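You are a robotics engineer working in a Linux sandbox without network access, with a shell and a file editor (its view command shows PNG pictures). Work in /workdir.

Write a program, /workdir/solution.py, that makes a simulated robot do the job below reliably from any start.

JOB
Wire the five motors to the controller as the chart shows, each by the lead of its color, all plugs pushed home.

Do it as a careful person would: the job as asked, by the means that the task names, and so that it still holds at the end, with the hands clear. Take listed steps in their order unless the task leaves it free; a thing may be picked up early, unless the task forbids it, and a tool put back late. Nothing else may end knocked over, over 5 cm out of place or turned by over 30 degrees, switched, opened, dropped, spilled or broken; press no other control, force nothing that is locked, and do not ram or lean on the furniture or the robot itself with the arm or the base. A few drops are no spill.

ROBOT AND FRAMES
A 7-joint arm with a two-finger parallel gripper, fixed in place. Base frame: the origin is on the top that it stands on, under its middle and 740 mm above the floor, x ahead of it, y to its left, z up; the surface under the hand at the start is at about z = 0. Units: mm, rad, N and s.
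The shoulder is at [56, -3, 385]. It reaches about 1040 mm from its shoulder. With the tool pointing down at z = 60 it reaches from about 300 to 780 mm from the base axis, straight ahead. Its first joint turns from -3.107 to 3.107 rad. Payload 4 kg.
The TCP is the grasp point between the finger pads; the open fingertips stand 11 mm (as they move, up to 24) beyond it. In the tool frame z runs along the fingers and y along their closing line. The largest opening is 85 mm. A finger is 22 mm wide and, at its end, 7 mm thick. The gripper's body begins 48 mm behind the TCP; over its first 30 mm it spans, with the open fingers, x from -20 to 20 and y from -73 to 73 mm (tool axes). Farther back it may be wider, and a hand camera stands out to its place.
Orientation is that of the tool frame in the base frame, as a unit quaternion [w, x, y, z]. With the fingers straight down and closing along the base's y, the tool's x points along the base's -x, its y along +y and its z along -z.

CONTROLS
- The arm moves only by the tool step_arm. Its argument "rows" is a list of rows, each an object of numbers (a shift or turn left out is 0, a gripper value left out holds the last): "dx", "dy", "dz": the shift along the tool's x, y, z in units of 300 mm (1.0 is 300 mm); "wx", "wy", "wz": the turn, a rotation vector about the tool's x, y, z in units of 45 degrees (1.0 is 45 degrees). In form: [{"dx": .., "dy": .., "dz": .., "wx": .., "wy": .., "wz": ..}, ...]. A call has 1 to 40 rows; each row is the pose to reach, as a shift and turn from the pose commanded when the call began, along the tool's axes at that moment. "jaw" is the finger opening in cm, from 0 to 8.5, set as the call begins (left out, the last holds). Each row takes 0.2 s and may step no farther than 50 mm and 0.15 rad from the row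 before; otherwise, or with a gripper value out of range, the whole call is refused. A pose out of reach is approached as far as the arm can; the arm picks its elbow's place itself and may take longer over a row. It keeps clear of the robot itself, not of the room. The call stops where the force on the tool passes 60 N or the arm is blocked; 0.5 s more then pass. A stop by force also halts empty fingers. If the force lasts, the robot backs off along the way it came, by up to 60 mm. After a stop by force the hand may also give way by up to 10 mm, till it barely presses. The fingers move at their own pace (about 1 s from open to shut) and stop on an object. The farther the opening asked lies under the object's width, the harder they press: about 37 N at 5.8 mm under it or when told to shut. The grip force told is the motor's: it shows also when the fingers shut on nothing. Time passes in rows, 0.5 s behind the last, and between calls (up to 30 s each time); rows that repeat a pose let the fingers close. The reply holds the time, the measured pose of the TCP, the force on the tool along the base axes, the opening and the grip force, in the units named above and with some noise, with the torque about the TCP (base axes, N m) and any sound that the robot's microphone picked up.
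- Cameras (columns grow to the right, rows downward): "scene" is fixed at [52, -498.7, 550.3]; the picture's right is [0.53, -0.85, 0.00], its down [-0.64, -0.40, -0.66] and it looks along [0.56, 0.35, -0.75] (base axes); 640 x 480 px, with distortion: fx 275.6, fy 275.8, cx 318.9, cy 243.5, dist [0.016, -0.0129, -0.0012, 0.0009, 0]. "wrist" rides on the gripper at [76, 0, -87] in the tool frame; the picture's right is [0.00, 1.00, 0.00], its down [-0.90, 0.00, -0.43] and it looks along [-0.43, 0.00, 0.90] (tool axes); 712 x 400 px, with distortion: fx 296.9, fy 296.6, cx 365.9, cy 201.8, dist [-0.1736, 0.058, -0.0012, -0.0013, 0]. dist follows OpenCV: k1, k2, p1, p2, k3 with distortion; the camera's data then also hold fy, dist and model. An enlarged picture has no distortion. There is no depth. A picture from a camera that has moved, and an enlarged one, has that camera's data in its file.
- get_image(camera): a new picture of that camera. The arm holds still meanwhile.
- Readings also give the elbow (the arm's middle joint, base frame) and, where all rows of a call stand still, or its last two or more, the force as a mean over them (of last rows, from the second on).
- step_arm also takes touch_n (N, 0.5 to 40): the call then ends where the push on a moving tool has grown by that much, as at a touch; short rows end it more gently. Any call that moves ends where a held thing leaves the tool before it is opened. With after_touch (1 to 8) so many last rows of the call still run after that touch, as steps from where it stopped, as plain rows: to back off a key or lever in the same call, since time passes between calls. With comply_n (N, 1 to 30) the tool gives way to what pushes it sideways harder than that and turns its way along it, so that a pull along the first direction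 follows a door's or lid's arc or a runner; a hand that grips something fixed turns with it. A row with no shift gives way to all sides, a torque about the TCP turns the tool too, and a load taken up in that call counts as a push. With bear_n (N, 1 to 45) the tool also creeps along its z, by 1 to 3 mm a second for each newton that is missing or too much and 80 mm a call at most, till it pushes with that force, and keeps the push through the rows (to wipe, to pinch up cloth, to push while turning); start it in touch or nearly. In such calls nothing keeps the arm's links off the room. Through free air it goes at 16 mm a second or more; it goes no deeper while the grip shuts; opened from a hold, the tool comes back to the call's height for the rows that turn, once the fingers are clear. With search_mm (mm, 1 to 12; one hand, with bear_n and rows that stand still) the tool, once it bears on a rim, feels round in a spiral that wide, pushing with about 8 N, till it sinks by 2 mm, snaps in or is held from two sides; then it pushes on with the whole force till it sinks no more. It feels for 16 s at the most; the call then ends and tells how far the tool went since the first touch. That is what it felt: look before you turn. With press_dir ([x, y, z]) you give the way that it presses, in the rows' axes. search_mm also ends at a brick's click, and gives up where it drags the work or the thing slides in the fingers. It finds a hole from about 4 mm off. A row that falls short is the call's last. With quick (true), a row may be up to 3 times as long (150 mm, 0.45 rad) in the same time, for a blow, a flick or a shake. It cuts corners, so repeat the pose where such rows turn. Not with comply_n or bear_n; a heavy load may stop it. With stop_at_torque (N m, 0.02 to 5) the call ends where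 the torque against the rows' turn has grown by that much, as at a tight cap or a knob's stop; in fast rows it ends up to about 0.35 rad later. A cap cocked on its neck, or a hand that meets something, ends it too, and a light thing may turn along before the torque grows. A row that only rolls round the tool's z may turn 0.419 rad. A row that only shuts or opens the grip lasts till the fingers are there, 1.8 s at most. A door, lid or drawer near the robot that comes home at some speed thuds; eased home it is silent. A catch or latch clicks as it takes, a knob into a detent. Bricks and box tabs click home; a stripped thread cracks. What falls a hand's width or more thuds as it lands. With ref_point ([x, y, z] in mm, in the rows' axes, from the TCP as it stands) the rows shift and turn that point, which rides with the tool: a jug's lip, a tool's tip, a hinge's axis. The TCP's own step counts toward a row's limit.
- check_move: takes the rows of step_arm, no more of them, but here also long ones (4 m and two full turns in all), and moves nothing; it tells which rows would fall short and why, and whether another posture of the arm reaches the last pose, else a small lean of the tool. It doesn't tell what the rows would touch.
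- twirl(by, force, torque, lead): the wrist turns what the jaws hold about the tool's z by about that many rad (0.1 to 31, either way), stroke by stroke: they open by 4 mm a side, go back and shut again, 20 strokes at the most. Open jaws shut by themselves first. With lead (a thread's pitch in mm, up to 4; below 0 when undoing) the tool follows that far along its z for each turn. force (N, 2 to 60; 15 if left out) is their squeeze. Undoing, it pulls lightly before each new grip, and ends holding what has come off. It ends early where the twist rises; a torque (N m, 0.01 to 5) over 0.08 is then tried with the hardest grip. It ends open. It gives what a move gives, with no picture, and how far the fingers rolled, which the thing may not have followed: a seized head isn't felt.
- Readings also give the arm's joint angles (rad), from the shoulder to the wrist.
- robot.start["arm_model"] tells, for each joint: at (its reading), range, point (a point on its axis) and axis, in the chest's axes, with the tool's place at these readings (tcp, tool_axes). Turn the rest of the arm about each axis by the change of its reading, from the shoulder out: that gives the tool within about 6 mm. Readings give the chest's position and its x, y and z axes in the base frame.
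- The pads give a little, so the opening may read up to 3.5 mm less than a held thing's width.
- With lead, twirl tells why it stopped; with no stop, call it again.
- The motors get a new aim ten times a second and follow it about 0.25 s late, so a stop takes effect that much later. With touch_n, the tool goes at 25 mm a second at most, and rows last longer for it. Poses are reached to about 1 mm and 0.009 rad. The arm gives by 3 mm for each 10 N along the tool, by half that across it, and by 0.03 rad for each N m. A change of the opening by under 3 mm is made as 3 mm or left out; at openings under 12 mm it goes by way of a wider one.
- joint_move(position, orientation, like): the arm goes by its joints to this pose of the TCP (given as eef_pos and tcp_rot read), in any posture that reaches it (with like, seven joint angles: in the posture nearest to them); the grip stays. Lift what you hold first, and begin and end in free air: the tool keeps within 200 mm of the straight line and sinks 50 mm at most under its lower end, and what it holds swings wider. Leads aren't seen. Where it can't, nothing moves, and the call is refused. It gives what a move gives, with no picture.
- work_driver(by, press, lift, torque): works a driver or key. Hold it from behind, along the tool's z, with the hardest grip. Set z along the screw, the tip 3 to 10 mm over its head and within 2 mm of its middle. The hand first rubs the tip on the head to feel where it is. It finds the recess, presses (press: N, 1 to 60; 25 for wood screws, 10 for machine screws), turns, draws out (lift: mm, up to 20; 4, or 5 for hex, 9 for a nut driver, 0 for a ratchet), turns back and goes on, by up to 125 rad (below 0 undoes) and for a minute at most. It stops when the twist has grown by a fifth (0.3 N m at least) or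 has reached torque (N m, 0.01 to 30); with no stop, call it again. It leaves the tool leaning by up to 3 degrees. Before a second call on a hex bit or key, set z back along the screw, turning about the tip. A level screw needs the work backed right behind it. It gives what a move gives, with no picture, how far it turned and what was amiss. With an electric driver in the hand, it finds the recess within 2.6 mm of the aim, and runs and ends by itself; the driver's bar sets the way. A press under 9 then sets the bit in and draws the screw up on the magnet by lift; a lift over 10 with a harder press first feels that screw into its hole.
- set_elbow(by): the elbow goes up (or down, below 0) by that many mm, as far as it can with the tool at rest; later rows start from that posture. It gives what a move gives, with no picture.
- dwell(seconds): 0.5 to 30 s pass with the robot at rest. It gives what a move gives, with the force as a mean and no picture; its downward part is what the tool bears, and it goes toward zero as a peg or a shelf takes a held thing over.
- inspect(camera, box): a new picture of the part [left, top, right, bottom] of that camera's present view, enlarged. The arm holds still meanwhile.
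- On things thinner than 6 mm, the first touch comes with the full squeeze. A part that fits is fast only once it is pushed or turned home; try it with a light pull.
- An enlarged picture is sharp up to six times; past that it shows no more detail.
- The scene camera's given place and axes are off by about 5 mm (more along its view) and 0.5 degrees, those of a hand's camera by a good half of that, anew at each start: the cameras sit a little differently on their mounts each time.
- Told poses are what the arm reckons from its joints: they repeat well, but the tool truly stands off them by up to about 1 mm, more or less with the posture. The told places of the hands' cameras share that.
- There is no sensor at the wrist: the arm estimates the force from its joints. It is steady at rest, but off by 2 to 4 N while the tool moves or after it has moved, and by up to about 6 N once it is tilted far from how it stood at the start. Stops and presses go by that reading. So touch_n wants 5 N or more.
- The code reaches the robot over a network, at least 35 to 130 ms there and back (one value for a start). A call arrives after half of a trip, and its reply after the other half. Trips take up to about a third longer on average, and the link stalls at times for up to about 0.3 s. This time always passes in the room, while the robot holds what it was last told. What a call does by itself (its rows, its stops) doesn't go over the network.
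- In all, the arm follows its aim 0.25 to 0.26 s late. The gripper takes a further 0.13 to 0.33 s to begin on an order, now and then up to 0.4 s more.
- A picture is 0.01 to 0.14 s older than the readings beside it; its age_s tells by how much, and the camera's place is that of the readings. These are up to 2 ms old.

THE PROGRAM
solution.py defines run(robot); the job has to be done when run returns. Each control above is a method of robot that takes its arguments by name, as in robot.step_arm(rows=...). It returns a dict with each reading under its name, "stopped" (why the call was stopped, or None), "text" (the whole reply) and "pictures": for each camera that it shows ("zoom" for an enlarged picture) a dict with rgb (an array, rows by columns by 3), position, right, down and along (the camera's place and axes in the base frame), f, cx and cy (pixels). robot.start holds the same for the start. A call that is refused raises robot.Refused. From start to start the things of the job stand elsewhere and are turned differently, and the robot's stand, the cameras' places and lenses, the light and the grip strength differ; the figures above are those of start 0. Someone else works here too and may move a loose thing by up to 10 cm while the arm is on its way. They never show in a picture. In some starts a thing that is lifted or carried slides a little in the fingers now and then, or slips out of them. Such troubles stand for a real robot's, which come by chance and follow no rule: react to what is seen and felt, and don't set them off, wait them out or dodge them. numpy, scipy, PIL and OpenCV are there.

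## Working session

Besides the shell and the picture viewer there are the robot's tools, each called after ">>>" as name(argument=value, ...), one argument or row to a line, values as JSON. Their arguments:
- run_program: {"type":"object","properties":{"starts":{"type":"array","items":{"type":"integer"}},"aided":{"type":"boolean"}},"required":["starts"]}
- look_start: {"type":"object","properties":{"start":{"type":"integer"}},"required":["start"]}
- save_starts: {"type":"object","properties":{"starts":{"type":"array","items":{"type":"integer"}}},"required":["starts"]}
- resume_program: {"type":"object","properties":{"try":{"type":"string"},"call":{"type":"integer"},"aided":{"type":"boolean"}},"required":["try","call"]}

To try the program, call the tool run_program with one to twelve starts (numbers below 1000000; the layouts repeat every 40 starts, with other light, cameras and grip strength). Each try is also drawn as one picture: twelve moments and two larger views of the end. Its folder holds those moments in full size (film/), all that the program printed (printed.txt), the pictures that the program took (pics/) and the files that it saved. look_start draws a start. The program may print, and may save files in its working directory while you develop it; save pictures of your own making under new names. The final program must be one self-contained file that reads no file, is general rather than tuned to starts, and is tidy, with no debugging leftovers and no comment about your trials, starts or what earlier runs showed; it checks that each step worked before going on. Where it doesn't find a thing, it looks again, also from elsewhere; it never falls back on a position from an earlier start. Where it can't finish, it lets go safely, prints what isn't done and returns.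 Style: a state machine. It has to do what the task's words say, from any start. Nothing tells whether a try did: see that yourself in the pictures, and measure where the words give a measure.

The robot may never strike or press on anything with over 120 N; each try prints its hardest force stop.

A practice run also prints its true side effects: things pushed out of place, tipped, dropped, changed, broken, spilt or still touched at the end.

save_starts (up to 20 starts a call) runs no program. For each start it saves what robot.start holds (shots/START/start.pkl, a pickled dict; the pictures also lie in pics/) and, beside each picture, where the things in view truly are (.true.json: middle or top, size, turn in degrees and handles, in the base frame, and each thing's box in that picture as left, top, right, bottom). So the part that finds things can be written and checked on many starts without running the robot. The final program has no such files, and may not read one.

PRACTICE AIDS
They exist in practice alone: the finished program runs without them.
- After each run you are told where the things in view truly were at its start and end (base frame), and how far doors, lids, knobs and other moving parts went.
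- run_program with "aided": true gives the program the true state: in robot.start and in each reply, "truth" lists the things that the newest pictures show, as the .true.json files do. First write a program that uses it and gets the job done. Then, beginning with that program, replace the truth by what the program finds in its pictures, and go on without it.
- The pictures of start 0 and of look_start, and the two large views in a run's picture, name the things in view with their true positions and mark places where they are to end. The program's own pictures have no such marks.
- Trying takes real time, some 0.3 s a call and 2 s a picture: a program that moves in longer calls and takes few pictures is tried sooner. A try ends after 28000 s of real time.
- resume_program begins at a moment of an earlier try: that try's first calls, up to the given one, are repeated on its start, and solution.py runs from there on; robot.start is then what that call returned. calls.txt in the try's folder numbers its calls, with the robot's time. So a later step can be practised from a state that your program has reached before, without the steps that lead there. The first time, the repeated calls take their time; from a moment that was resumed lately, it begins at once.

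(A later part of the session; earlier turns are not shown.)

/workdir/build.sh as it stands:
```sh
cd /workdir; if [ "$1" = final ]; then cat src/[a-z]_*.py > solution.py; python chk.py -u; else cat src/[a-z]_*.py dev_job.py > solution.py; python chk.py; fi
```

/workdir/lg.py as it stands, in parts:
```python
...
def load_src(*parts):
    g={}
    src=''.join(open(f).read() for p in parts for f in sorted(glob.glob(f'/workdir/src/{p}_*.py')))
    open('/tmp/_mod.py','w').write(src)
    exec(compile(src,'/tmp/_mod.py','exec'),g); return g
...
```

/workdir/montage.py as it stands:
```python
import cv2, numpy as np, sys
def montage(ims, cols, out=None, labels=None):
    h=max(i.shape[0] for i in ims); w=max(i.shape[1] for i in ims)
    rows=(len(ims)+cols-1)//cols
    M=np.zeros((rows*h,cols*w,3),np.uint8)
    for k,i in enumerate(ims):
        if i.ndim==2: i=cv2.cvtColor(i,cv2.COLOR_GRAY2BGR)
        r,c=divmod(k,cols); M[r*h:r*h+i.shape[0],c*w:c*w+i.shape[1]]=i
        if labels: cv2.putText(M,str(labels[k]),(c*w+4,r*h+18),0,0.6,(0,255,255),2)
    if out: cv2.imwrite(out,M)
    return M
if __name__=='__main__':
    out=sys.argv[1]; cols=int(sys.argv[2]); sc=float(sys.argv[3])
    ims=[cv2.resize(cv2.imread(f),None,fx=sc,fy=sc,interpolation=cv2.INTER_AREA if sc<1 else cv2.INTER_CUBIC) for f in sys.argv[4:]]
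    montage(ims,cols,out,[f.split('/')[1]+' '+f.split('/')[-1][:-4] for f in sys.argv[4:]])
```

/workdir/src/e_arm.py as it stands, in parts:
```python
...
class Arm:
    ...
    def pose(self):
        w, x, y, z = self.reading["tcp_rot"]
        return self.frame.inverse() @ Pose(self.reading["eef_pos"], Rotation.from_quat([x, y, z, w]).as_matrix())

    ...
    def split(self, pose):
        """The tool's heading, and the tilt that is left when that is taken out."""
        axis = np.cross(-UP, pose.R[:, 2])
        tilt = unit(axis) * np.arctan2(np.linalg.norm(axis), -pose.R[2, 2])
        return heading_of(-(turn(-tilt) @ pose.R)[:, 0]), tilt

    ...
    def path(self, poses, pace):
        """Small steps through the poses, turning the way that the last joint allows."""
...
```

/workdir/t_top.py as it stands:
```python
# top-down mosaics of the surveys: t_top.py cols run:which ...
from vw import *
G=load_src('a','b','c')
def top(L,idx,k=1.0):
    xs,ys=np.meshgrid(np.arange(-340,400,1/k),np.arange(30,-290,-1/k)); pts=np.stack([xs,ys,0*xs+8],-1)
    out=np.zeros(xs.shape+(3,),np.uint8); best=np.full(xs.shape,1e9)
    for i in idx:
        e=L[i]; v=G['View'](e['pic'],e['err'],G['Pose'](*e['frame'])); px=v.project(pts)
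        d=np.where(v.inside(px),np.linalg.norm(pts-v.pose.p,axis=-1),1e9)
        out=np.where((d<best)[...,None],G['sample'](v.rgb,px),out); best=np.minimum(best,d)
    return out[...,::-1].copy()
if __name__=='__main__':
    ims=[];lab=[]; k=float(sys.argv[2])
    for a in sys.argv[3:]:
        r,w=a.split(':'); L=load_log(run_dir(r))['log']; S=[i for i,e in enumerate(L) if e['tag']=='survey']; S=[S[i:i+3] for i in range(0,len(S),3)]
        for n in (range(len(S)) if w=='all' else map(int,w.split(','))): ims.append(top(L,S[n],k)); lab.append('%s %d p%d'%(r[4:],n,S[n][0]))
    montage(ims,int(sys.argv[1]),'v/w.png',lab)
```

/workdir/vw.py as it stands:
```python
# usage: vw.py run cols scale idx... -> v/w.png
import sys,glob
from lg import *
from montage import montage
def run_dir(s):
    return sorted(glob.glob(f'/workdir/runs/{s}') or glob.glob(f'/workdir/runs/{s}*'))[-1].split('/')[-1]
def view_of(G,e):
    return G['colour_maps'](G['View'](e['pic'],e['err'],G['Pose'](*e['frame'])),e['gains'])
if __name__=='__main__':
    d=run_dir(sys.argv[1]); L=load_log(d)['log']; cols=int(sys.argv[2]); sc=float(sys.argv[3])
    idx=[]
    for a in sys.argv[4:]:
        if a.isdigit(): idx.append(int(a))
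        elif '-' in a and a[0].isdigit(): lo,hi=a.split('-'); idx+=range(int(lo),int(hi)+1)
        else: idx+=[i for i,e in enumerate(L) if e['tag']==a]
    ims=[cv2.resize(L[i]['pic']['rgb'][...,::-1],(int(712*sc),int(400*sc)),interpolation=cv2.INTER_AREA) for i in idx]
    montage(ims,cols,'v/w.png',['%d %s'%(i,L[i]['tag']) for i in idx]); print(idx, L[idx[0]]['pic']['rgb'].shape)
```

View /workdir/v/w.png

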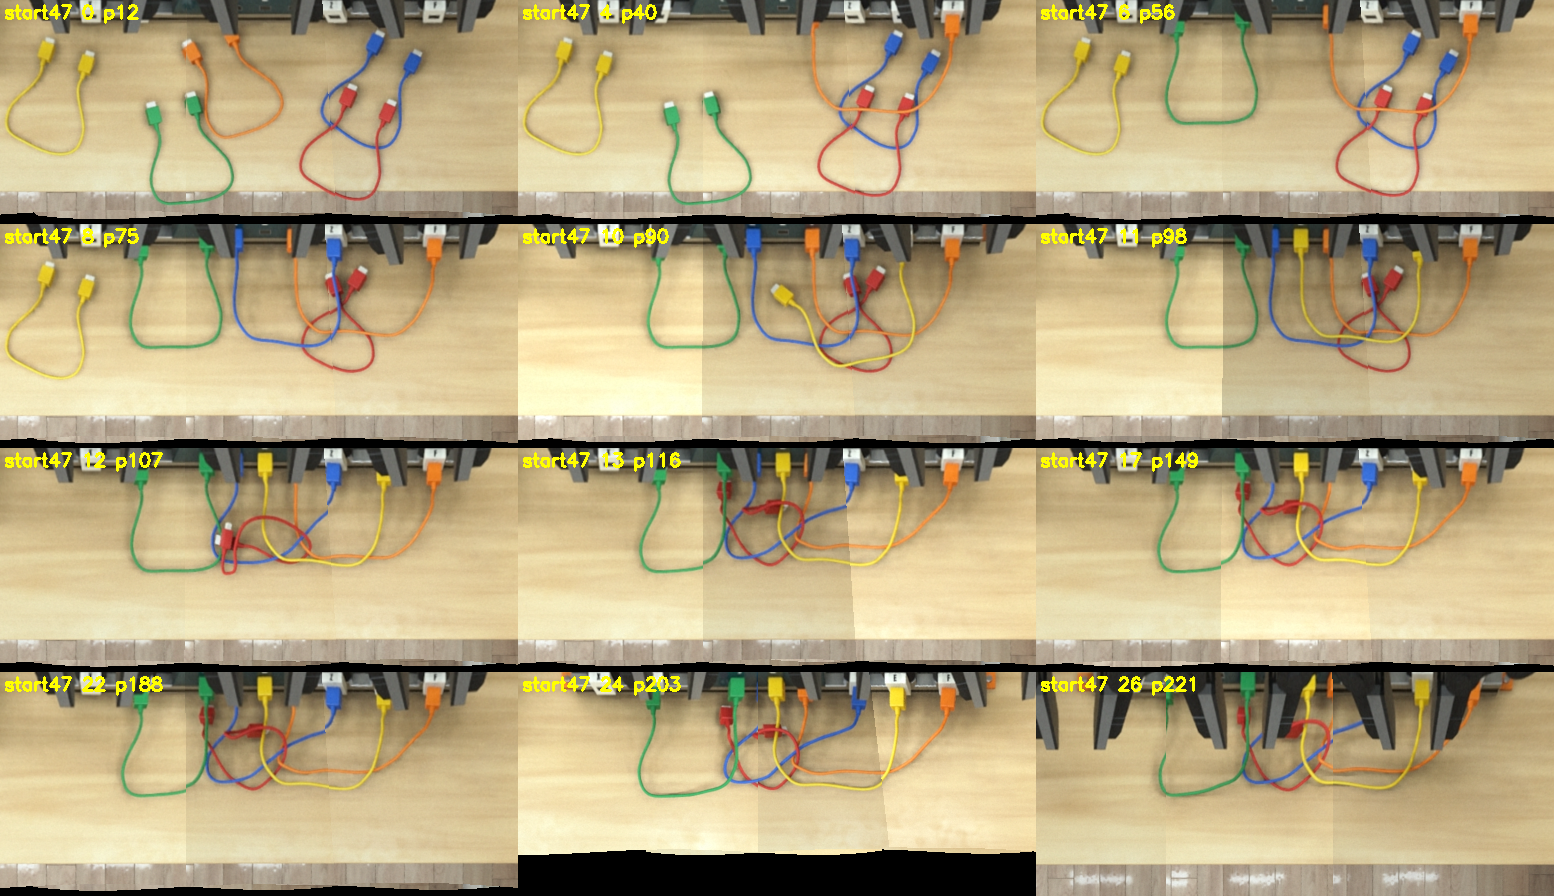

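```bash
cd /workdir && sed -n 180,300p runs/041_start127/trace.txt | cut -c1-170; python t_top.py 3 0.7 041_start127:0,4,6,7,8,9,10,11,12,13,14,15
```

```text
    socket [0.1 0.1 0.1]
push #291 t=536
    press 14N/-6.2 21N/-4.0 28N/-0.2 snap 3N/-0.1 jaw 7.7
survey #298 t=546 p88 p89 p90
    r[179 -43]-1 r[-1 -55]135
choose #304 t=554
    plan r[-1 -55]135 z6 p-5 r0 cov0 sock 0 boot 0 cost 17.6 end1 lean/roll [-5 -14] tip 0 snag 0.0 reach 431 lay [-276 -149] 20
look_closely #304 t=554 p91 p92 p93
    close 0.86 [1.3 -56.5 9.0]
choose #310 t=563
    plan r[179 -43]-1 z6 p-1 r0 cov0 sock None body 0 cost 22.0 end-1
look_closely #310 t=563 p94 p95 p96
    close 1.00 [179.1 -45.4 10.2]
choose #316 t=572
    plan r[1 -57]137 z9 p0 r24 cov26 sock None boot 0 cost 22.1 end1 lean/roll [-0 0] tip 0 snag 0.0 reach 493
grasp #316 t=572
    #320 [19.0 -73.4 24.2] F [0 -0 -0] 15.1 r13: T
    jaw 7.7
lift #321 t=585
lay_down #322 t=588
    rest [-85 -70 14] hd 89
survey #327 t=602 p97 p98 p99
    r[-88 -68]115 r[94 -29]72
choose #333 t=609
    plan r[-88 -68]115 z6 p1 r0 cov0 sock 5 body 0 cost 13.7 end-1 lean/roll [10 -0] tip -0 snag 0.0 reach 433 lay [-80 -120] -139
look_closely #333 t=609 p100 p101 p102
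    close 0.97 [-89.0 -67.9 6.9]
choose #339 t=618
    plan r[-89 -68]116 z6 p0 r0 cov0 sock 5 body 0 cost 13.6 end-1 lean/roll [9 0] tip 0 snag 0.0 reach 426 lay [-80 -120] -139
grasp #339 t=618
    #343 [-86.2 -73.7 25.1] F [1 -0 1] 26.9 r13: T
    jaw 18.0
lift #344 t=630 p103
    held [-4.6 -0.5 20.4][0.2 4.4 -0.2] 0.95 18.0 prior [-3.5 0.0 20.5][-0.0 8.5 -0.0]
carry #346 t=634
line_up #349 t=659 p104
    held [-4.6 -0.2 20.7][-0.1 4.3 -0.2] 0.90 18.0 prior [-4.6 -0.5 20.4][0.2 4.4 -0.2]
    socket [0.1 -0.1 -0.1]
push #351 t=660
    press 17N/-3.8 17N/-0.3 snap 2N/-0.2 jaw 18.0
survey #357 t=669 p105 p106 p107
    r[76 -94]11
choose #363 t=676
    plan r[76 -94]11 z6 p-3 r3 cov0 sock 0 body 0 cost 1.3 lean/roll [-3 0] tip 4 snag 0.0 reach 566
look_closely #363 t=676 p108 p109 p110
    close 0.94 [80.7 -96.8 15.3]
choose #369 t=684
    plan r[81 -97]10 z15 p-7 r83 cov25 sock None cord 49 cost 7.5 lean/roll [-0 0] tip 12 snag 0.0 reach 515
grasp #369 t=684
    jaw 2.0
lift #374 t=696
lay_down #375 t=702
    rest [-39 -197 10] hd 26
survey #380 t=714 p111 p112 p113
    JOINT [-0.54 0.70 -0.36 1.44 0.26 1.05 -1.44] -> [-0.33 0.67 0.02 1.45 -0.02 1.03 -1.22]
    r[9 -189]-22
choose #387 t=723
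    plan r[9 -189]-22 z6 p0 r-5 cov0 sock 0 body 0 cost 1.1 lean/roll [9 -3] tip 0 snag 0.0 reach 462
look_closely #387 t=723 p114 p115 p116
    close 1.00 [9.0 -190.3 18.4]
choose #393 t=731
    plan r[9 -190]-20 z18 p-48 r77 cov0 sock None boot 0 cost 6.8 lean/roll [36 -18] tip 22 snag 0.0 reach 695
grasp #393 t=731
    jaw 7.1
lift #398 t=744
lay_down #399 t=747
    rest [50 -175 14] hd 26
survey #404 t=758 p117 p118 p119
    r[-19 -203]-18
choose #410 t=768
    plan r[-19 -203]-18 z6 p0 r3 cov0 sock 0 body 0 cost 0.9 lean/roll [26 1] tip 0 snag 0.0 reach 366
look_closely #410 t=768 p120 p121 p122
    close 0.96 [-17.4 -201.4 13.8]
choose #416 t=776
    plan r[-17 -201]-14 z14 p-24 r89 cov0 sock None boot 0 cost 7.5 lean/roll [-25 26] tip 6 snag 0.0 reach 654
grasp #416 t=776
    jaw 7.1
lift #421 t=790
lay_down #422 t=794
    rest [65 -160 15] hd 26
survey #427 t=804 p123 p124 p125
    #428 [-162.7 -130.3 218.3] F [-1 -1 0] 24.0 r14: the force on the tool passed its limit at 72 N (the rea heard: pop
    r[-52 -166]27
choose #434 t=814
    plan r[-52 -166]27 z6 p0 r2 cov0 sock 0 body 0 cost 0.4 lean/roll [9 0] tip 0 snag 0.0 reach 429
look_closely #434 t=814 p126 p127 p128
    close 0.96 [-56.0 -164.6 9.8]
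choose #440 t=823
    plan r[-210 -22]89 z34 p0 r0 cov0 sock 5 body 0 cost 8.5 RESORT lean/roll [9 0] tip 27 snag 0.0 reach 275 lay [-80 -110] 159
survey #440 t=823
check_seat #440 t=823 p129
    gap 1 0.6
check_seat #442 t=827 p130
    gap 2 -1.9
check_seat #444 t=828 p131
    gap 3 0.5
check_seat #446 t=830 p132
    gap 4 0.6
check_seat #448 t=832 p133 p134
    gap 7 None
    gap 7 None
check_seat #452 t=836 p135
    gap 8 0.5
check_seat #454 t=837 p136
    gap 9 0.7
check_seat #456 t=839 p137
    gap 6 0.7
check_seat #458 t=843 p138
    gap 5 2.0
press_home #460 t=845
    press 13N/-2.6 21N/-2.3 32N/-2.1 38N/-1.2 37N/-1.1 40N/-1.0 49N/-1.0 2N/-1.9 jaw 7.7
check_seat #475 t=867 p139
    gap 5 1.6
survey #477 t=869 p140 p141 p142
    r[-61 -165]37 b[10 -124]76
choose #483 t=876
    plan b[10 -124]76 z6 p1 r0 cov0 sock 7 body 0 cost 0.1 lean/roll [2 -0] tip 0 snag 0.0 reach 501
look_closely #483 t=876 p143 p144 p145
    close 0.98 [9.4 -124.6 7.5]
choose #489 t=884
    plan b[9 -125]76 z7 p5 r0 cov0 sock 7 body 0 cost 0.2 lean/roll [5 -0] tip 0 snag 0.0 reach 503
```

View /workdir/v/w.png

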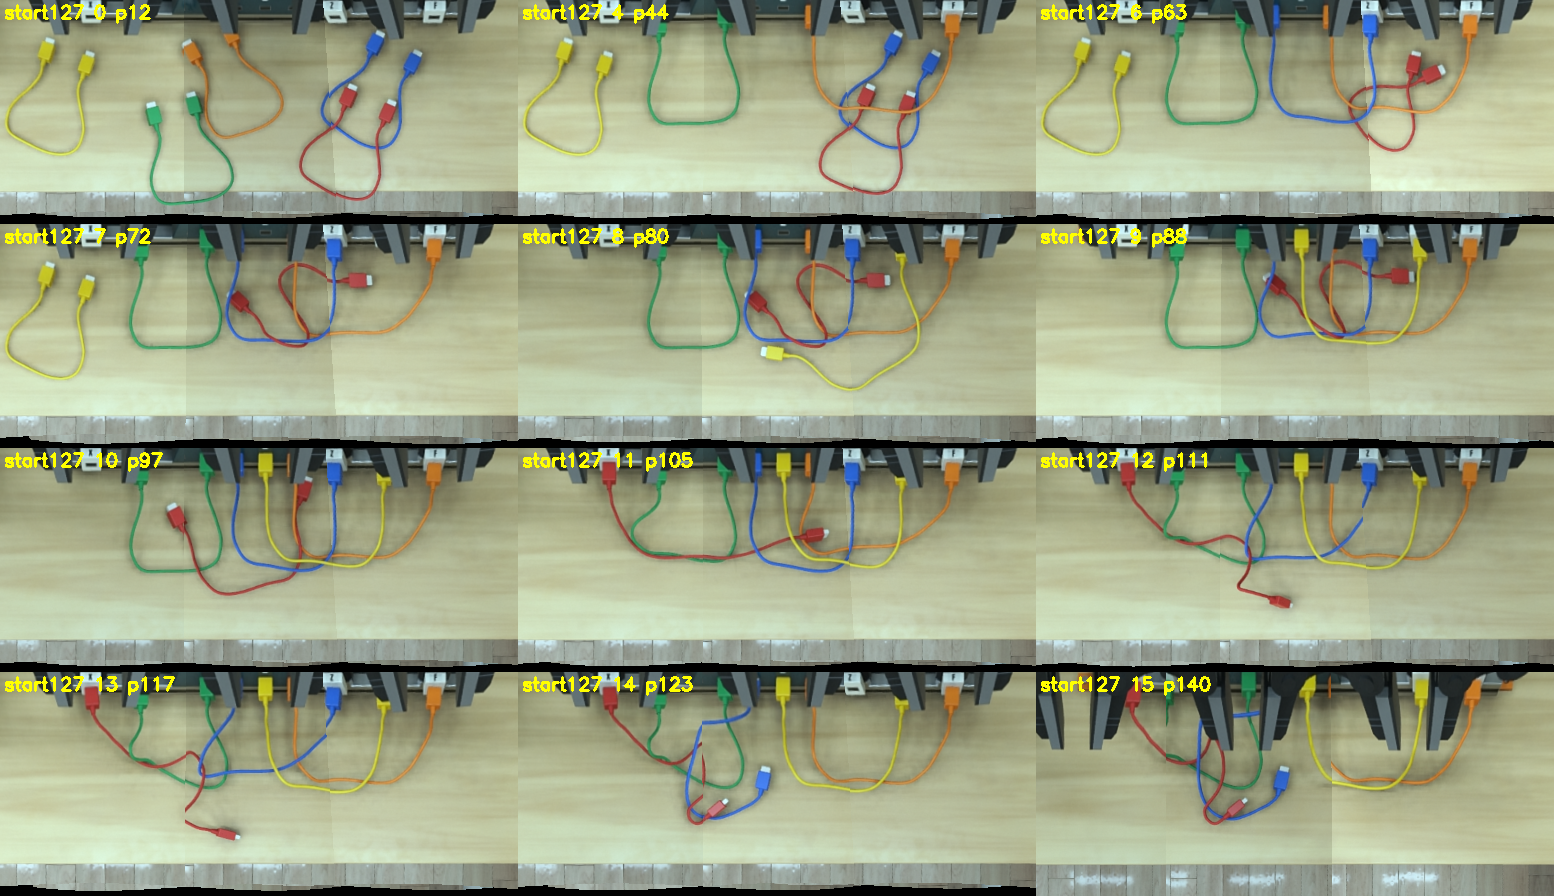

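```bash
cd /workdir && python - <<'EOF'
import glob,re,collections
R=collections.defaultdict(list)
for d in sorted(glob.glob('runs/0*_start*')):
    n=int(d[5:8]); s=int(d.split('start')[1])
    if n<26: continue
    try: t=open(d+'/printed.txt').read()
    except: continue
    m=re.search(r'(.*)\| seated (\d+)',t)
    if m:
        toks=m[1].split(); g=sum(1 for x in toks if x[0] in 'rgbyo')
        R[s%40].append('%d:%d%s%s'%(n,g,'P'*toks.count('POP'),'' if m[2]=='10' else 'FAIL'))
for k in sorted(R): print(k,*R[k])
EOF
cat lg.py | head -30; ls runs | awk -F_ '{print $1}' | uniq -c | tail -18; du -sh runs; df -h . | tail -1; nproc
```

```text
0 30:16P 40:19PP 41:11 41:12 41:11
1 27:0FAIL 28:12
2 26:15 27:0FAIL
3 30:14
4 30:11
5 31:11
6 30:11
7 31:12 40:15 41:21P 41:29P 41:13
8 30:10
9 30:12 40:12 40:12
10 30:11 40:12
11 30:12
12 30:12
13 30:12 41:12 41:10
14 26:12
15 31:10 40:11
16 31:10
17 31:12
18 26:12 27:0FAIL
19 26:13 27:0FAIL 31:11
20 31:11
21 26:14 27:0FAIL
22 28:11 40:10
23 28:18
24 26:10
25 28:12
26 28:11
27 28:11 40:11
28 28:13
29 28:40FAIL 30:11
30 28:10 40:10
31 28:11
32 28:18
33 31:11
34 31:12 40:11
35 31:11
36 28:11
38 30:11
39 31:12
import pickle, cv2, numpy as np, glob, sys
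def load_src(*parts):
    g={}
    src=''.join(open(f).read() for p in parts for f in sorted(glob.glob(f'/workdir/src/{p}_*.py')))
    open('/tmp/_mod.py','w').write(src)
    exec(compile(src,'/tmp/_mod.py','exec'),g); return g
def load_log(d):
    L=pickle.load(open(f'/workdir/runs/{d}/log.pkl','rb'))
    for e in L['log']:
        if 'pic' in e: e['pic']['rgb']=cv2.imdecode(e['pic']['rgb'],1)
    return L
np.set_printoptions(suppress=True,linewidth=170)
def draw(G,v,pose,im,col=(255,255,255),k=1):
    pts,_,_=G['plug_outline'](v,pose,99)
    for p in v.project(pose.out(pts)): cv2.circle(im,tuple(np.round(((p+.5)*k-.5)*8).astype(int)),10,col,-1,cv2.LINE_AA,shift=3)
     12 018
      1 019
      6 020
     12 021
      1 022
      1 023
      6 024
      1 025
      6 026
      5 027
     12 028
      1 029
     12 030
     11 031
      2 032
     12 033
     10 040
      8 041
12G	runs
/dev/vda        252G   14G   68G  18% /
2
```

```bash
cd /workdir && cat > t_ord.py <<'EOF'
# first surveys of all layouts -> benches.pkl (points, plug poses)
from vw import *
import re,os
G=load_src('a','b','c','d','e','f','g')
out={}
for d in sorted(glob.glob('runs/0*_start*'),reverse=True):
    s=int(d.split('start')[1])%40
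    if s in out or int(d[5:8])<26 or not os.path.exists(d+'/log.pkl'): continue
    L=pickle.load(open(d+'/log.pkl','rb'))['log']; S=[e for e in L if e['tag']=='survey'][:3]
    if len(S)<3: continue
    for e in S: e['pic']['rgb']=cv2.imdecode(e['pic']['rgb'],1)
    b=G['Bench']([view_of(G,e) for e in S],{c:2 for c in G['LEAD_COLOURS']},{})
    t=open(d+'/printed.txt').read().split('|')[0]
    out[s]=dict(points=b.points,plugs=[(p.colour,p.pose.p,p.heading) for p in b.plugs],line=t.strip(),run=d)
    print(s,d,len(b.plugs),flush=True)
pickle.dump(out,open('benches.pkl','wb'))
EOF
python t_ord.py | tr '\n' ';' | cut -c1-1500
```

```text
13 runs/041_start93 10;7 runs/041_start87 10;0 runs/041_start40 10;9 runs/040_start129 10;10 runs/040_start1090 10;34 runs/040_start1074 10;22 runs/040_start1062 10;15 runs/040_start1055 10;30 runs/040_start1030 10;27 runs/040_start1027 10;39 runs/031_start79 10;35 runs/031_start75 10;33 runs/031_start73 10;20 runs/031_start60 9;19 runs/031_start59 9;17 runs/031_start57 10;16 runs/031_start56 10;5 runs/031_start45 10;38 runs/030_start78 10;29 runs/030_start69 10;12 runs/030_start52 10;11 runs/030_start51 10;8 runs/030_start48 10;6 runs/030_start46 10;4 runs/030_start44 10;3 runs/030_start43 10;36 runs/028_start36 10;32 runs/028_start32 10;31 runs/028_start31 10;28 runs/028_start28 10;26 runs/028_start26 10;25 runs/028_start25 10;23 runs/028_start23 9;1 runs/028_start1 10;24 runs/026_start24 10;21 runs/026_start21 10;2 runs/026_start2 10;18 runs/026_start18 10;14 runs/026_start14 10;
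```

```bash
cd /workdir && cat > t_ord2.py <<'EOF'
from lg import *
import itertools
G=load_src('a','b','c','d','e','f','g'); S=G['SOCKETS']
W={'red':(0,5),'green':(1,6),'blue':(2,7),'yellow':(3,8),'orange':(4,9)}
B=pickle.load(open('benches.pkl','rb'))
def cov(c,P):
    left,right=sorted(S[list(W[c]),0]); x,y=np.reshape(P,(-1,3))[:,:2].T
    legs=np.hypot(np.minimum(abs(x-left),abs(x-right)),np.maximum(0,-140-y)); bottom=np.hypot(np.maximum(np.maximum(left-x,x-right),0),y+140)
    return np.maximum(np.exp(-(np.minimum(legs,bottom)/28)**2),0.15*((left<x)&(x<right)))
full={c[0]:c for c in W}
for s in sorted(B):
    b=B[s]; harm={};cr={}
    for f,l in itertools.permutations(W,2):
        c=cov(f,[p for col,p,h in b['plugs'] if col==l]); harm[f,l]=4*c.sum()+14*(c.min() if len(c) else 0)
        P=b['points'][l]; P=P[P[:,1]<-10]; cr[f,l]=min(1,(cov(f,P)>0.85).sum()/25)
    def ev(o): return sum(harm[p] for p in itertools.combinations(o,2)),[sum(cr[f,l] for f in o[:i]) for i,l in enumerate(o)]
    def show(o): h,n=ev(o); return '%s h%4.1f n%s'%(''.join(c[0] for c in o),h,''.join('%d'%round(k) for k in n))
    done=[]
    for t in b['line'].split():
        if t[0] in full and t[1].isdigit() and full[t[0]] not in done: done.append(full[t[0]])
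    O=list(itertools.permutations(W))
    print('%2d'%s,'ran',show(done),'g%2d'%sum(t[0] in full for t in b['line'].split()),'| w0',show(min(O,key=lambda o:ev(o)[0])),'| w2',show(min(O,key=lambda o:ev(o)[0]+2*sum(k*k for k in ev(o)[1]))))
EOF
python t_ord2.py
```

```text
 0 ran ogrby h 9.1 n00111 g11 | w0 ogrby h 9.1 n00111 | w2 ogrby h 9.1 n00111
 1 ran oygrb h11.5 n00022 g12 | w0 oygrb h11.5 n00022 | w2 ogrby h18.6 n00110
 2 ran grbyo h17.7 n00012 g15 | w0 groby h 9.9 n00011 | w2 groby h 9.9 n00011
 3 ran groyb h 2.2 n00000 g14 | w0 groby h 2.2 n00000 | w2 groby h 2.2 n00000
 4 ran grboy h16.6 n00022 g11 | w0 rboyg h15.3 n00111 | w2 rboyg h15.3 n00111
 5 ran groyb h 3.0 n00002 g11 | w0 groby h 3.0 n00010 | w2 groby h 3.0 n00010
 6 ran ogryb h 4.4 n00100 g11 | w0 ogrby h 4.4 n00100 | w2 ogrby h 4.4 n00100
 7 ran ogbyr h25.9 n00103 g13 | w0 ogrby h17.0 n00111 | w2 ogrby h17.0 n00111
 8 ran groyb h 5.1 n00020 g10 | w0 groby h 5.1 n00002 | w2 groby h 5.1 n00002
 9 ran groyb h 7.0 n00010 g12 | w0 groby h 7.0 n00001 | w2 groby h 7.0 n00001
10 ran groyb h 6.5 n00100 g12 | w0 ogrby h 6.0 n00100 | w2 ogrby h 6.0 n00100
11 ran groyb h 3.3 n00100 g12 | w0 groby h 3.3 n00100 | w2 groby h 3.3 n00100
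12 ran groyb h 0.8 n00010 g12 | w0 groby h 0.8 n00001 | w2 groby h 0.8 n00001
13 ran groyb h 4.4 n00011 g10 | w0 groby h 4.4 n00011 | w2 groby h 4.4 n00011
14 ran grboy h 3.3 n00010 g12 | w0 grboy h 3.3 n00010 | w2 grboy h 3.3 n00010
15 ran groyb h 9.3 n00011 g11 | w0 grboy h 7.6 n00011 | w2 grboy h 7.6 n00011
16 ran grboy h 3.5 n00010 g10 | w0 grboy h 3.5 n00010 | w2 grboy h 3.5 n00010
17 ran groyb h 9.7 n00111 g12 | w0 ogrby h 9.1 n00111 | w2 ogrby h 9.1 n00111
18 ran groby h 0.0 n00001 g12 | w0 groby h 0.0 n00001 | w2 groyb h 0.0 n00010
19 ran groyb h 4.8 n00110 g11 | w0 groby h 4.8 n00101 | w2 groby h 4.8 n00101
20 ran groby h 4.2 n00200 g11 | w0 ogrby h 4.0 n00100 | w2 ogrby h 4.0 n00100
21 ran groyb h 4.4 n00101 g14 | w0 groby h 4.4 n00110 | w2 groby h 4.4 n00110
22 ran groyb h 4.2 n00010 g10 | w0 groby h 4.2 n00001 | w2 groby h 4.2 n00001
23 ran groyb h 1.5 n00100 g18 | w0 groby h 1.5 n00100 | w2 groby h 1.5 n00100
24 ran groyb h 2.4 n00210 g10 | w0 groby h 2.4 n00201 | w2 ogrby h 4.8 n00101
25 ran grybo h13.9 n00003 g12 | w0 groby h10.0 n00110 | w2 groby h10.0 n00110
26 ran groyb h 1.3 n00201 g11 | w0 groby h 1.3 n00210 | w2 ogrby h 4.3 n00110
27 ran groyb h 5.4 n00110 g11 | w0 groby h 5.4 n00101 | w2 groby h 5.4 n00101
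28 ran groyb h 9.2 n00111 g13 | w0 groby h 9.2 n00111 | w2 groby h 9.2 n00111
29 ran groyb h 5.5 n00100 g11 | w0 ogrby h 3.7 n00000 | w2 ogrby h 3.7 n00000
30 ran groby h11.5 n00111 g10 | w0 ogrby h10.5 n00111 | w2 ogrby h10.5 n00111
31 ran groyb h 4.3 n00202 g11 | w0 groby h 4.3 n00210 | w2 groby h 4.3 n00210
32 ran groyb h10.8 n00212 g18 | w0 groby h10.7 n00211 | w2 ogrby h15.4 n00111
33 ran groyb h 5.7 n00001 g11 | w0 groby h 5.5 n00010 | w2 groby h 5.5 n00010
34 ran groyb h 0.3 n00000 g11 | w0 groby h 0.3 n00000 | w2 groby h 0.3 n00000
35 ran groyb h 0.2 n00010 g11 | w0 groby h 0.2 n00001 | w2 groby h 0.2 n00001
36 ran goyrb h 7.2 n00020 g11 | w0 groby h 4.3 n00001 | w2 groby h 4.3 n00001
38 ran groby h 2.0 n00200 g11 | w0 groby h 2.0 n00200 | w2 ogrby h 7.7 n00100
39 ran gryob h11.3 n00121 g12 | w0 ogrby h 7.3 n00111 | w2 ogrby h 7.3 n00111
```

```bash
cd /workdir && python vw.py 041_start127 3 0.72 120-128; sed -n 418,432p runs/041_start127/calls.txt | cut -c1-160
```

```text
[120, 121, 122, 123, 124, 125, 126, 127, 128] (398, 712, 3)
418 785.2 s step_arm
419 786.6 s step_arm
420 789.4 s step_arm
421 790.5 s step_arm
422 793.9 s step_arm
423 798.9 s step_arm
424 800.2 s step_arm
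425 801.8 s step_arm
426 803.0 s step_arm
427 804.5 s step_arm
428 807.7 s step_arm
429 809.3 s step_arm
430 809.3 s get_image
431 811.8 s step_arm
432 811.8 s get_image
```

View /workdir/v/w.png

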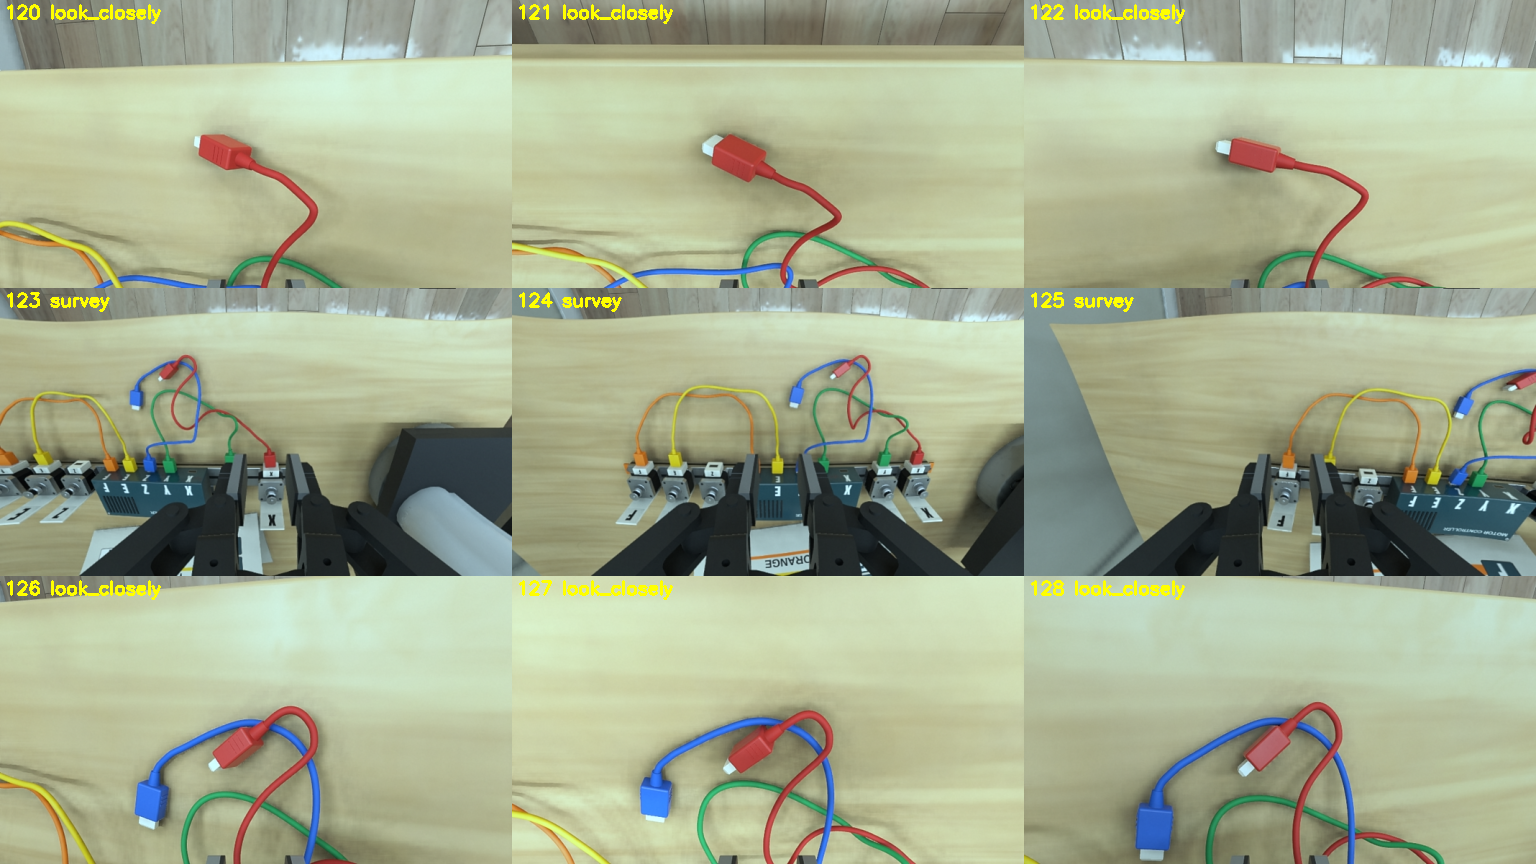

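```bash
cd /workdir && cat > solution.py <<'EOF'
import numpy as np, cv2
from scipy.spatial.transform import Rotation
def run(robot):
    r=robot.step_arm(rows=[{}])
    def shots(n):
        w=robot.get_image(camera='wrist')['pictures']['wrist']['rgb']
        p=robot.get_image(camera='scene')['pictures']['scene']
        d=np.array(r['eef_pos'])-p['position']; u=p['cx']+p['f']*(d@p['right'])/(d@p['along']); v=p['cy']+p['f']*(d@p['down'])/(d@p['along'])
        z=robot.inspect(camera='scene',box=[int(u-70),int(v-50),int(u+70),int(v+55)])['pictures']['zoom']['rgb']
        cv2.imwrite('h%d.png'%n,np.hstack([w,cv2.resize(z,(533,400))])[...,::-1])
    shots(0)
    for n,(shift) in enumerate([(0,0,60),(-60,0,40)]):
        w,x,y,z=r['tcp_rot']; R=Rotation.from_quat([x,y,z,w]).as_matrix(); l=R.T@np.array(shift)/300
        r=robot.step_arm(rows=[dict(dx=l[0]*k/4,dy=l[1]*k/4,dz=l[2]*k/4) for k in (1,2,3,4)],touch_n=12)
        print(r['eef_pos'],r['ft_force'],r['stopped'],R[:,2].round(2),R[:,0].round(2)); shots(n+1)
EOF
```

```text
(no output)
```

>>> resume_program(
  try="041_start127",
  call=427,
)

```text
start 127: the program ran to its end; ended at 812 s after 12 calls; force stops 0; side effects: rig lead x a is still touched; rig lead x is still touched; picture: runs/042_start127/film.png
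truly, at the start (base frame, mm): red motor lead middle [669.0, -238.0, 4.0]; red plug middle [676.0, -145.0, 6.0], turned -23.0 degrees; red plug middle [732.0, -167.0, 7.0], turned -23.0 degrees; green motor lead middle [450.0, -249.0, 3.0]; green plug middle [399.0, -171.0, 6.0], turned 14.0 degrees; green plug middle [456.0, -156.0, 6.0], turned 15.0 degrees; blue motor lead middle [700.0, -161.0, 3.0]; blue plug middle [714.0, -68.0, 6.0], turned -27.0 degrees; blue plug middle [768.0, -96.0, 6.0], turned -27.0 degrees; yellow motor lead middle [245.0, -173.0, 3.0]; yellow plug middle [245.0, -79.0, 6.0], turned -18.0 degrees; yellow plug middle [302.0, -98.0, 6.0], turned -18.0 degrees; orange motor lead middle [521.0, -148.0, 3.0]; orange plug middle [454.0, -81.0, 6.0], turned 28.0 degrees; orange plug middle [508.0, -55.0, 6.0], turned 26.0 degrees
truly, at the end (base frame, mm): red motor lead middle [429.0, -133.0, 102.0]; red plug middle [522.0, -186.0, 205.0], turned 90.0 degrees; red plug middle [311.0, -59.0, 34.0], turned -175.0 degrees; green motor lead middle [440.0, -123.0, 45.0]; green plug middle [375.0, -59.0, 34.0], turned 0.0 degrees; green plug middle [482.0, -48.0, 34.0], turned 0.0 degrees; blue motor lead middle [548.0, -115.0, 67.0]; blue plug middle [518.0, -49.0, 35.0], turned -6.0 degrees; blue plug middle [663.0, -60.0, 34.0], turned -5.0 degrees; yellow motor lead middle [639.0, -135.0, 51.0]; yellow plug middle [558.0, -48.0, 34.0], turned 1.0 degrees; yellow plug middle [730.0, -59.0, 34.0], turned -1.0 degrees; orange motor lead middle [686.0, -134.0, 19.0]; orange plug middle [596.0, -48.0, 34.0], turned 1.0 degrees; orange plug middle [794.0, -59.0, 34.0], turned -3.0 degrees; wiring chart middle [523.0, 229.0, 133.0], turned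 11.0 degrees
[554.0, -189.6, 145.5] [-0.5, -1.8, -2.7] None [ 0.21 -0.43 -0.88] [-0.89 -0.45  0.  ]
[493.9, -189.3, 184.5] [0.9, 1.0, -3.5] None [ 0.22 -0.42 -0.88] [-0.89 -0.45 -0.  ]
```

```bash
cd /workdir && sh build.sh final | grep -v "unused local"; python -c "
import cv2,numpy as np,glob
f=sorted(glob.glob('runs/042_start127/h?.png')); print(f)
cv2.imwrite('v/w.png',np.vstack([cv2.imread(x) for x in f]))"
```

```text
unused {'SOCKET_HEIGHT'}
unused attrs {'Pose': [], 'View': [], 'Arm': [], 'Plug': [], 'Bench': [], 'Plan': [], 'Planner': [], 'Job': []}
long []
ok 1939 lines
['runs/042_start127/h0.png', 'runs/042_start127/h1.png', 'runs/042_start127/h2.png']
```

View /workdir/v/w.png

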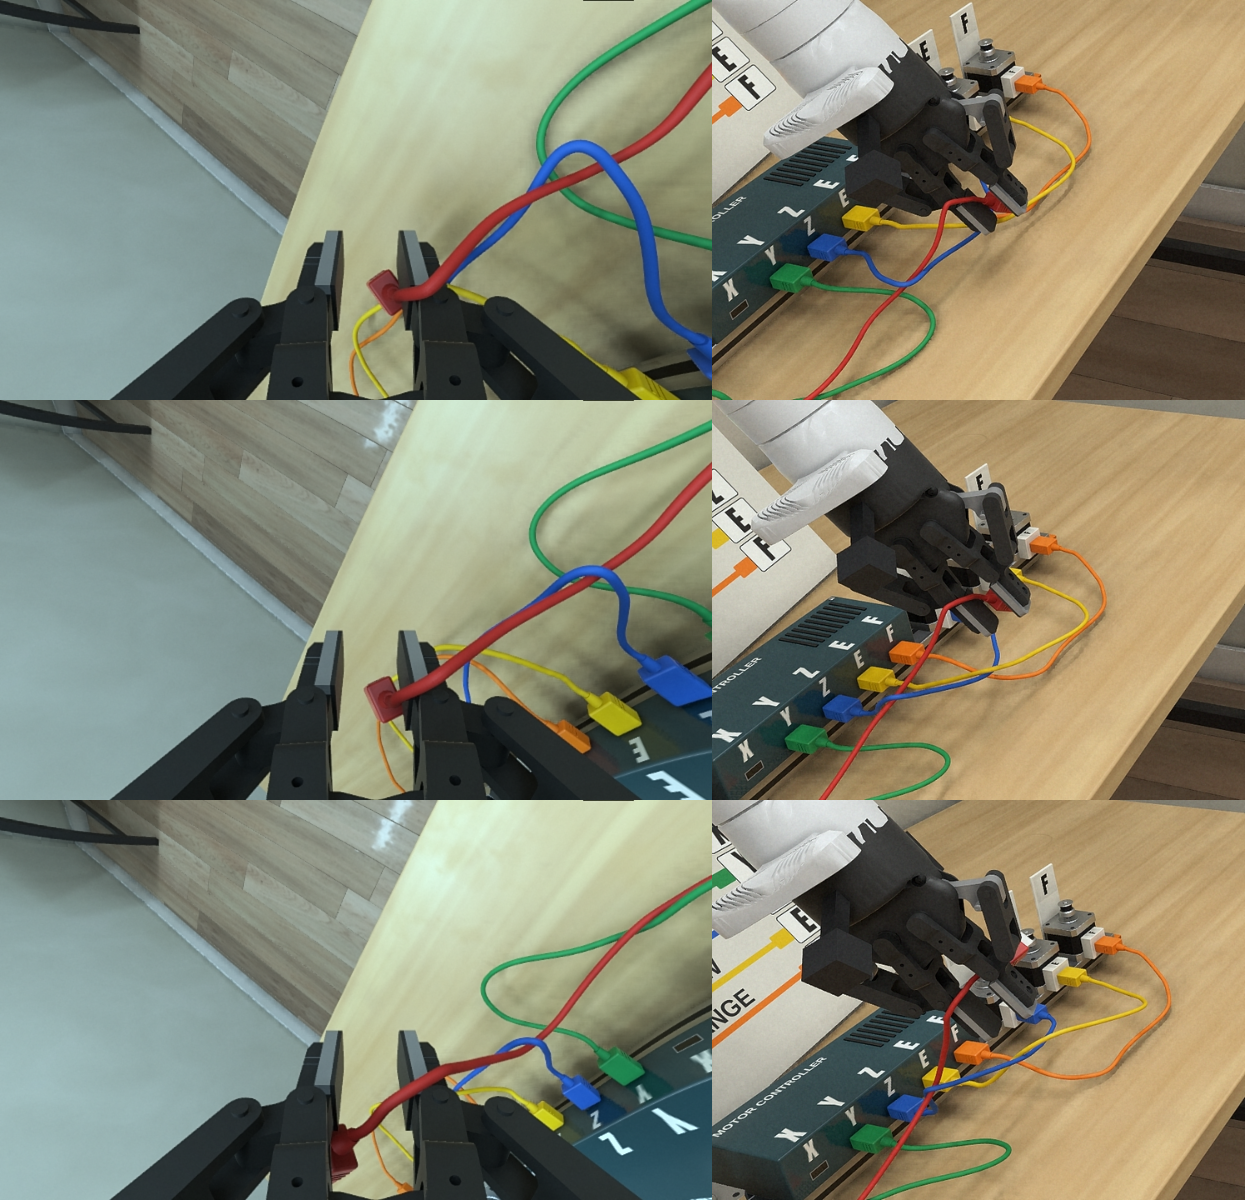

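```bash
cd /workdir && cat > solution.py <<'EOF'
import numpy as np, cv2
from scipy.spatial.transform import Rotation
def run(robot):
    r=robot.step_arm(rows=[{}])
    def shots(n):
        w=robot.get_image(camera='wrist')['pictures']['wrist']['rgb']
        p=robot.get_image(camera='scene')['pictures']['scene']
        d=np.array(r['eef_pos'])-p['position']; u=p['cx']+p['f']*(d@p['right'])/(d@p['along']); v=p['cy']+p['f']*(d@p['down'])/(d@p['along'])
        z=robot.inspect(camera='scene',box=[int(u-70),int(v-50),int(u+70),int(v+55)])['pictures']['zoom']['rgb']
        cv2.imwrite('h%d.png'%n,cv2.resize(np.hstack([w,cv2.resize(z,(533,400))])[...,::-1],None,fx=.6,fy=.6,interpolation=cv2.INTER_AREA))
    for n,(height,jaw) in enumerate([(130,2.4),(130,6),(190,6),(250,6)]):
        w,x,y,z=r['tcp_rot']; R=Rotation.from_quat([x,y,z,w]).as_matrix(); l=R.T@np.array([0,0,height-r['eef_pos'][2]])/300
        a=R.T@np.cross(R[:,2],[0,0,-1])/(np.pi/4)
        r=robot.step_arm(rows=[dict(dx=l[0]*k/6,dy=l[1]*k/6,dz=l[2]*k/6,wx=a[0]*k/6,wy=a[1]*k/6,wz=a[2]*k/6) for k in range(1,7)],touch_n=12,jaw=jaw)
        print(r['eef_pos'],r['ft_force'],r['stopped'],R[:,2].round(2),R[:,0].round(2)); shots(n)
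EOF
```

```text
(no output)
```

>>> resume_program(
  try="041_start127",
  call=427,
)

```text
start 127: the program ran to its end; ended at 816 s after 17 calls; force stops 0; side effects: none; picture: runs/043_start127/film.png
truly, at the start (base frame, mm): red motor lead middle [669.0, -238.0, 4.0]; red plug middle [676.0, -145.0, 6.0], turned -23.0 degrees; red plug middle [732.0, -167.0, 7.0], turned -23.0 degrees; green motor lead middle [450.0, -249.0, 3.0]; green plug middle [399.0, -171.0, 6.0], turned 14.0 degrees; green plug middle [456.0, -156.0, 6.0], turned 15.0 degrees; blue motor lead middle [700.0, -161.0, 3.0]; blue plug middle [714.0, -68.0, 6.0], turned -27.0 degrees; blue plug middle [768.0, -96.0, 6.0], turned -27.0 degrees; yellow motor lead middle [245.0, -173.0, 3.0]; yellow plug middle [245.0, -79.0, 6.0], turned -18.0 degrees; yellow plug middle [302.0, -98.0, 6.0], turned -18.0 degrees; orange motor lead middle [521.0, -148.0, 3.0]; orange plug middle [454.0, -81.0, 6.0], turned 28.0 degrees; orange plug middle [508.0, -55.0, 6.0], turned 26.0 degrees
truly, at the end (base frame, mm): red motor lead middle [438.0, -138.0, 23.0]; red plug middle [580.0, -170.0, 15.0], turned 72.0 degrees; red plug middle [311.0, -59.0, 34.0], turned -175.0 degrees; green motor lead middle [434.0, -131.0, 22.0]; green plug middle [375.0, -59.0, 34.0], turned 0.0 degrees; green plug middle [482.0, -48.0, 34.0], turned 0.0 degrees; blue motor lead middle [553.0, -131.0, 41.0]; blue plug middle [518.0, -49.0, 35.0], turned -5.0 degrees; blue plug middle [664.0, -60.0, 34.0], turned -5.0 degrees; yellow motor lead middle [640.0, -141.0, 30.0]; yellow plug middle [558.0, -48.0, 34.0], turned 1.0 degrees; yellow plug middle [730.0, -59.0, 34.0], turned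 -1.0 degrees; orange motor lead middle [686.0, -134.0, 19.0]; orange plug middle [596.0, -48.0, 34.0], turned 1.0 degrees; orange plug middle [794.0, -59.0, 34.0], turned -3.0 degrees; wiring chart middle [523.0, 229.0, 133.0], turned 11.0 degrees
[553.8, -189.4, 130.2] [-1.0, -0.8, -1.2] None [ 0.21 -0.43 -0.88] [-0.89 -0.45  0.  ]
[553.9, -189.9, 129.8] [-1.2, -0.7, -0.6] None [ 0.01 -0.01 -1.  ] [-0.89 -0.45 -0.  ]
[554.4, -190.1, 191.0] [0.2, -0.3, -1.5] None [ 0.01 -0.01 -1.  ] [-0.89 -0.45 -0.  ]
[554.7, -190.5, 249.1] [0.0, -0.4, -1.5] None [-0. -0. -1.] [-0.89 -0.45  0.  ]
```

```bash
cd /workdir && sh build.sh final >/dev/null; python -c "
import cv2,numpy as np,glob
f=sorted(glob.glob('runs/043_start127/h?.png')); print(f); I=[cv2.imread(x) for x in f]
cv2.imwrite('v/w.png',np.vstack([np.hstack(I[:2]),np.hstack(I[2:])]))"
```

```text
['runs/043_start127/h0.png', 'runs/043_start127/h1.png', 'runs/043_start127/h2.png', 'runs/043_start127/h3.png']
```

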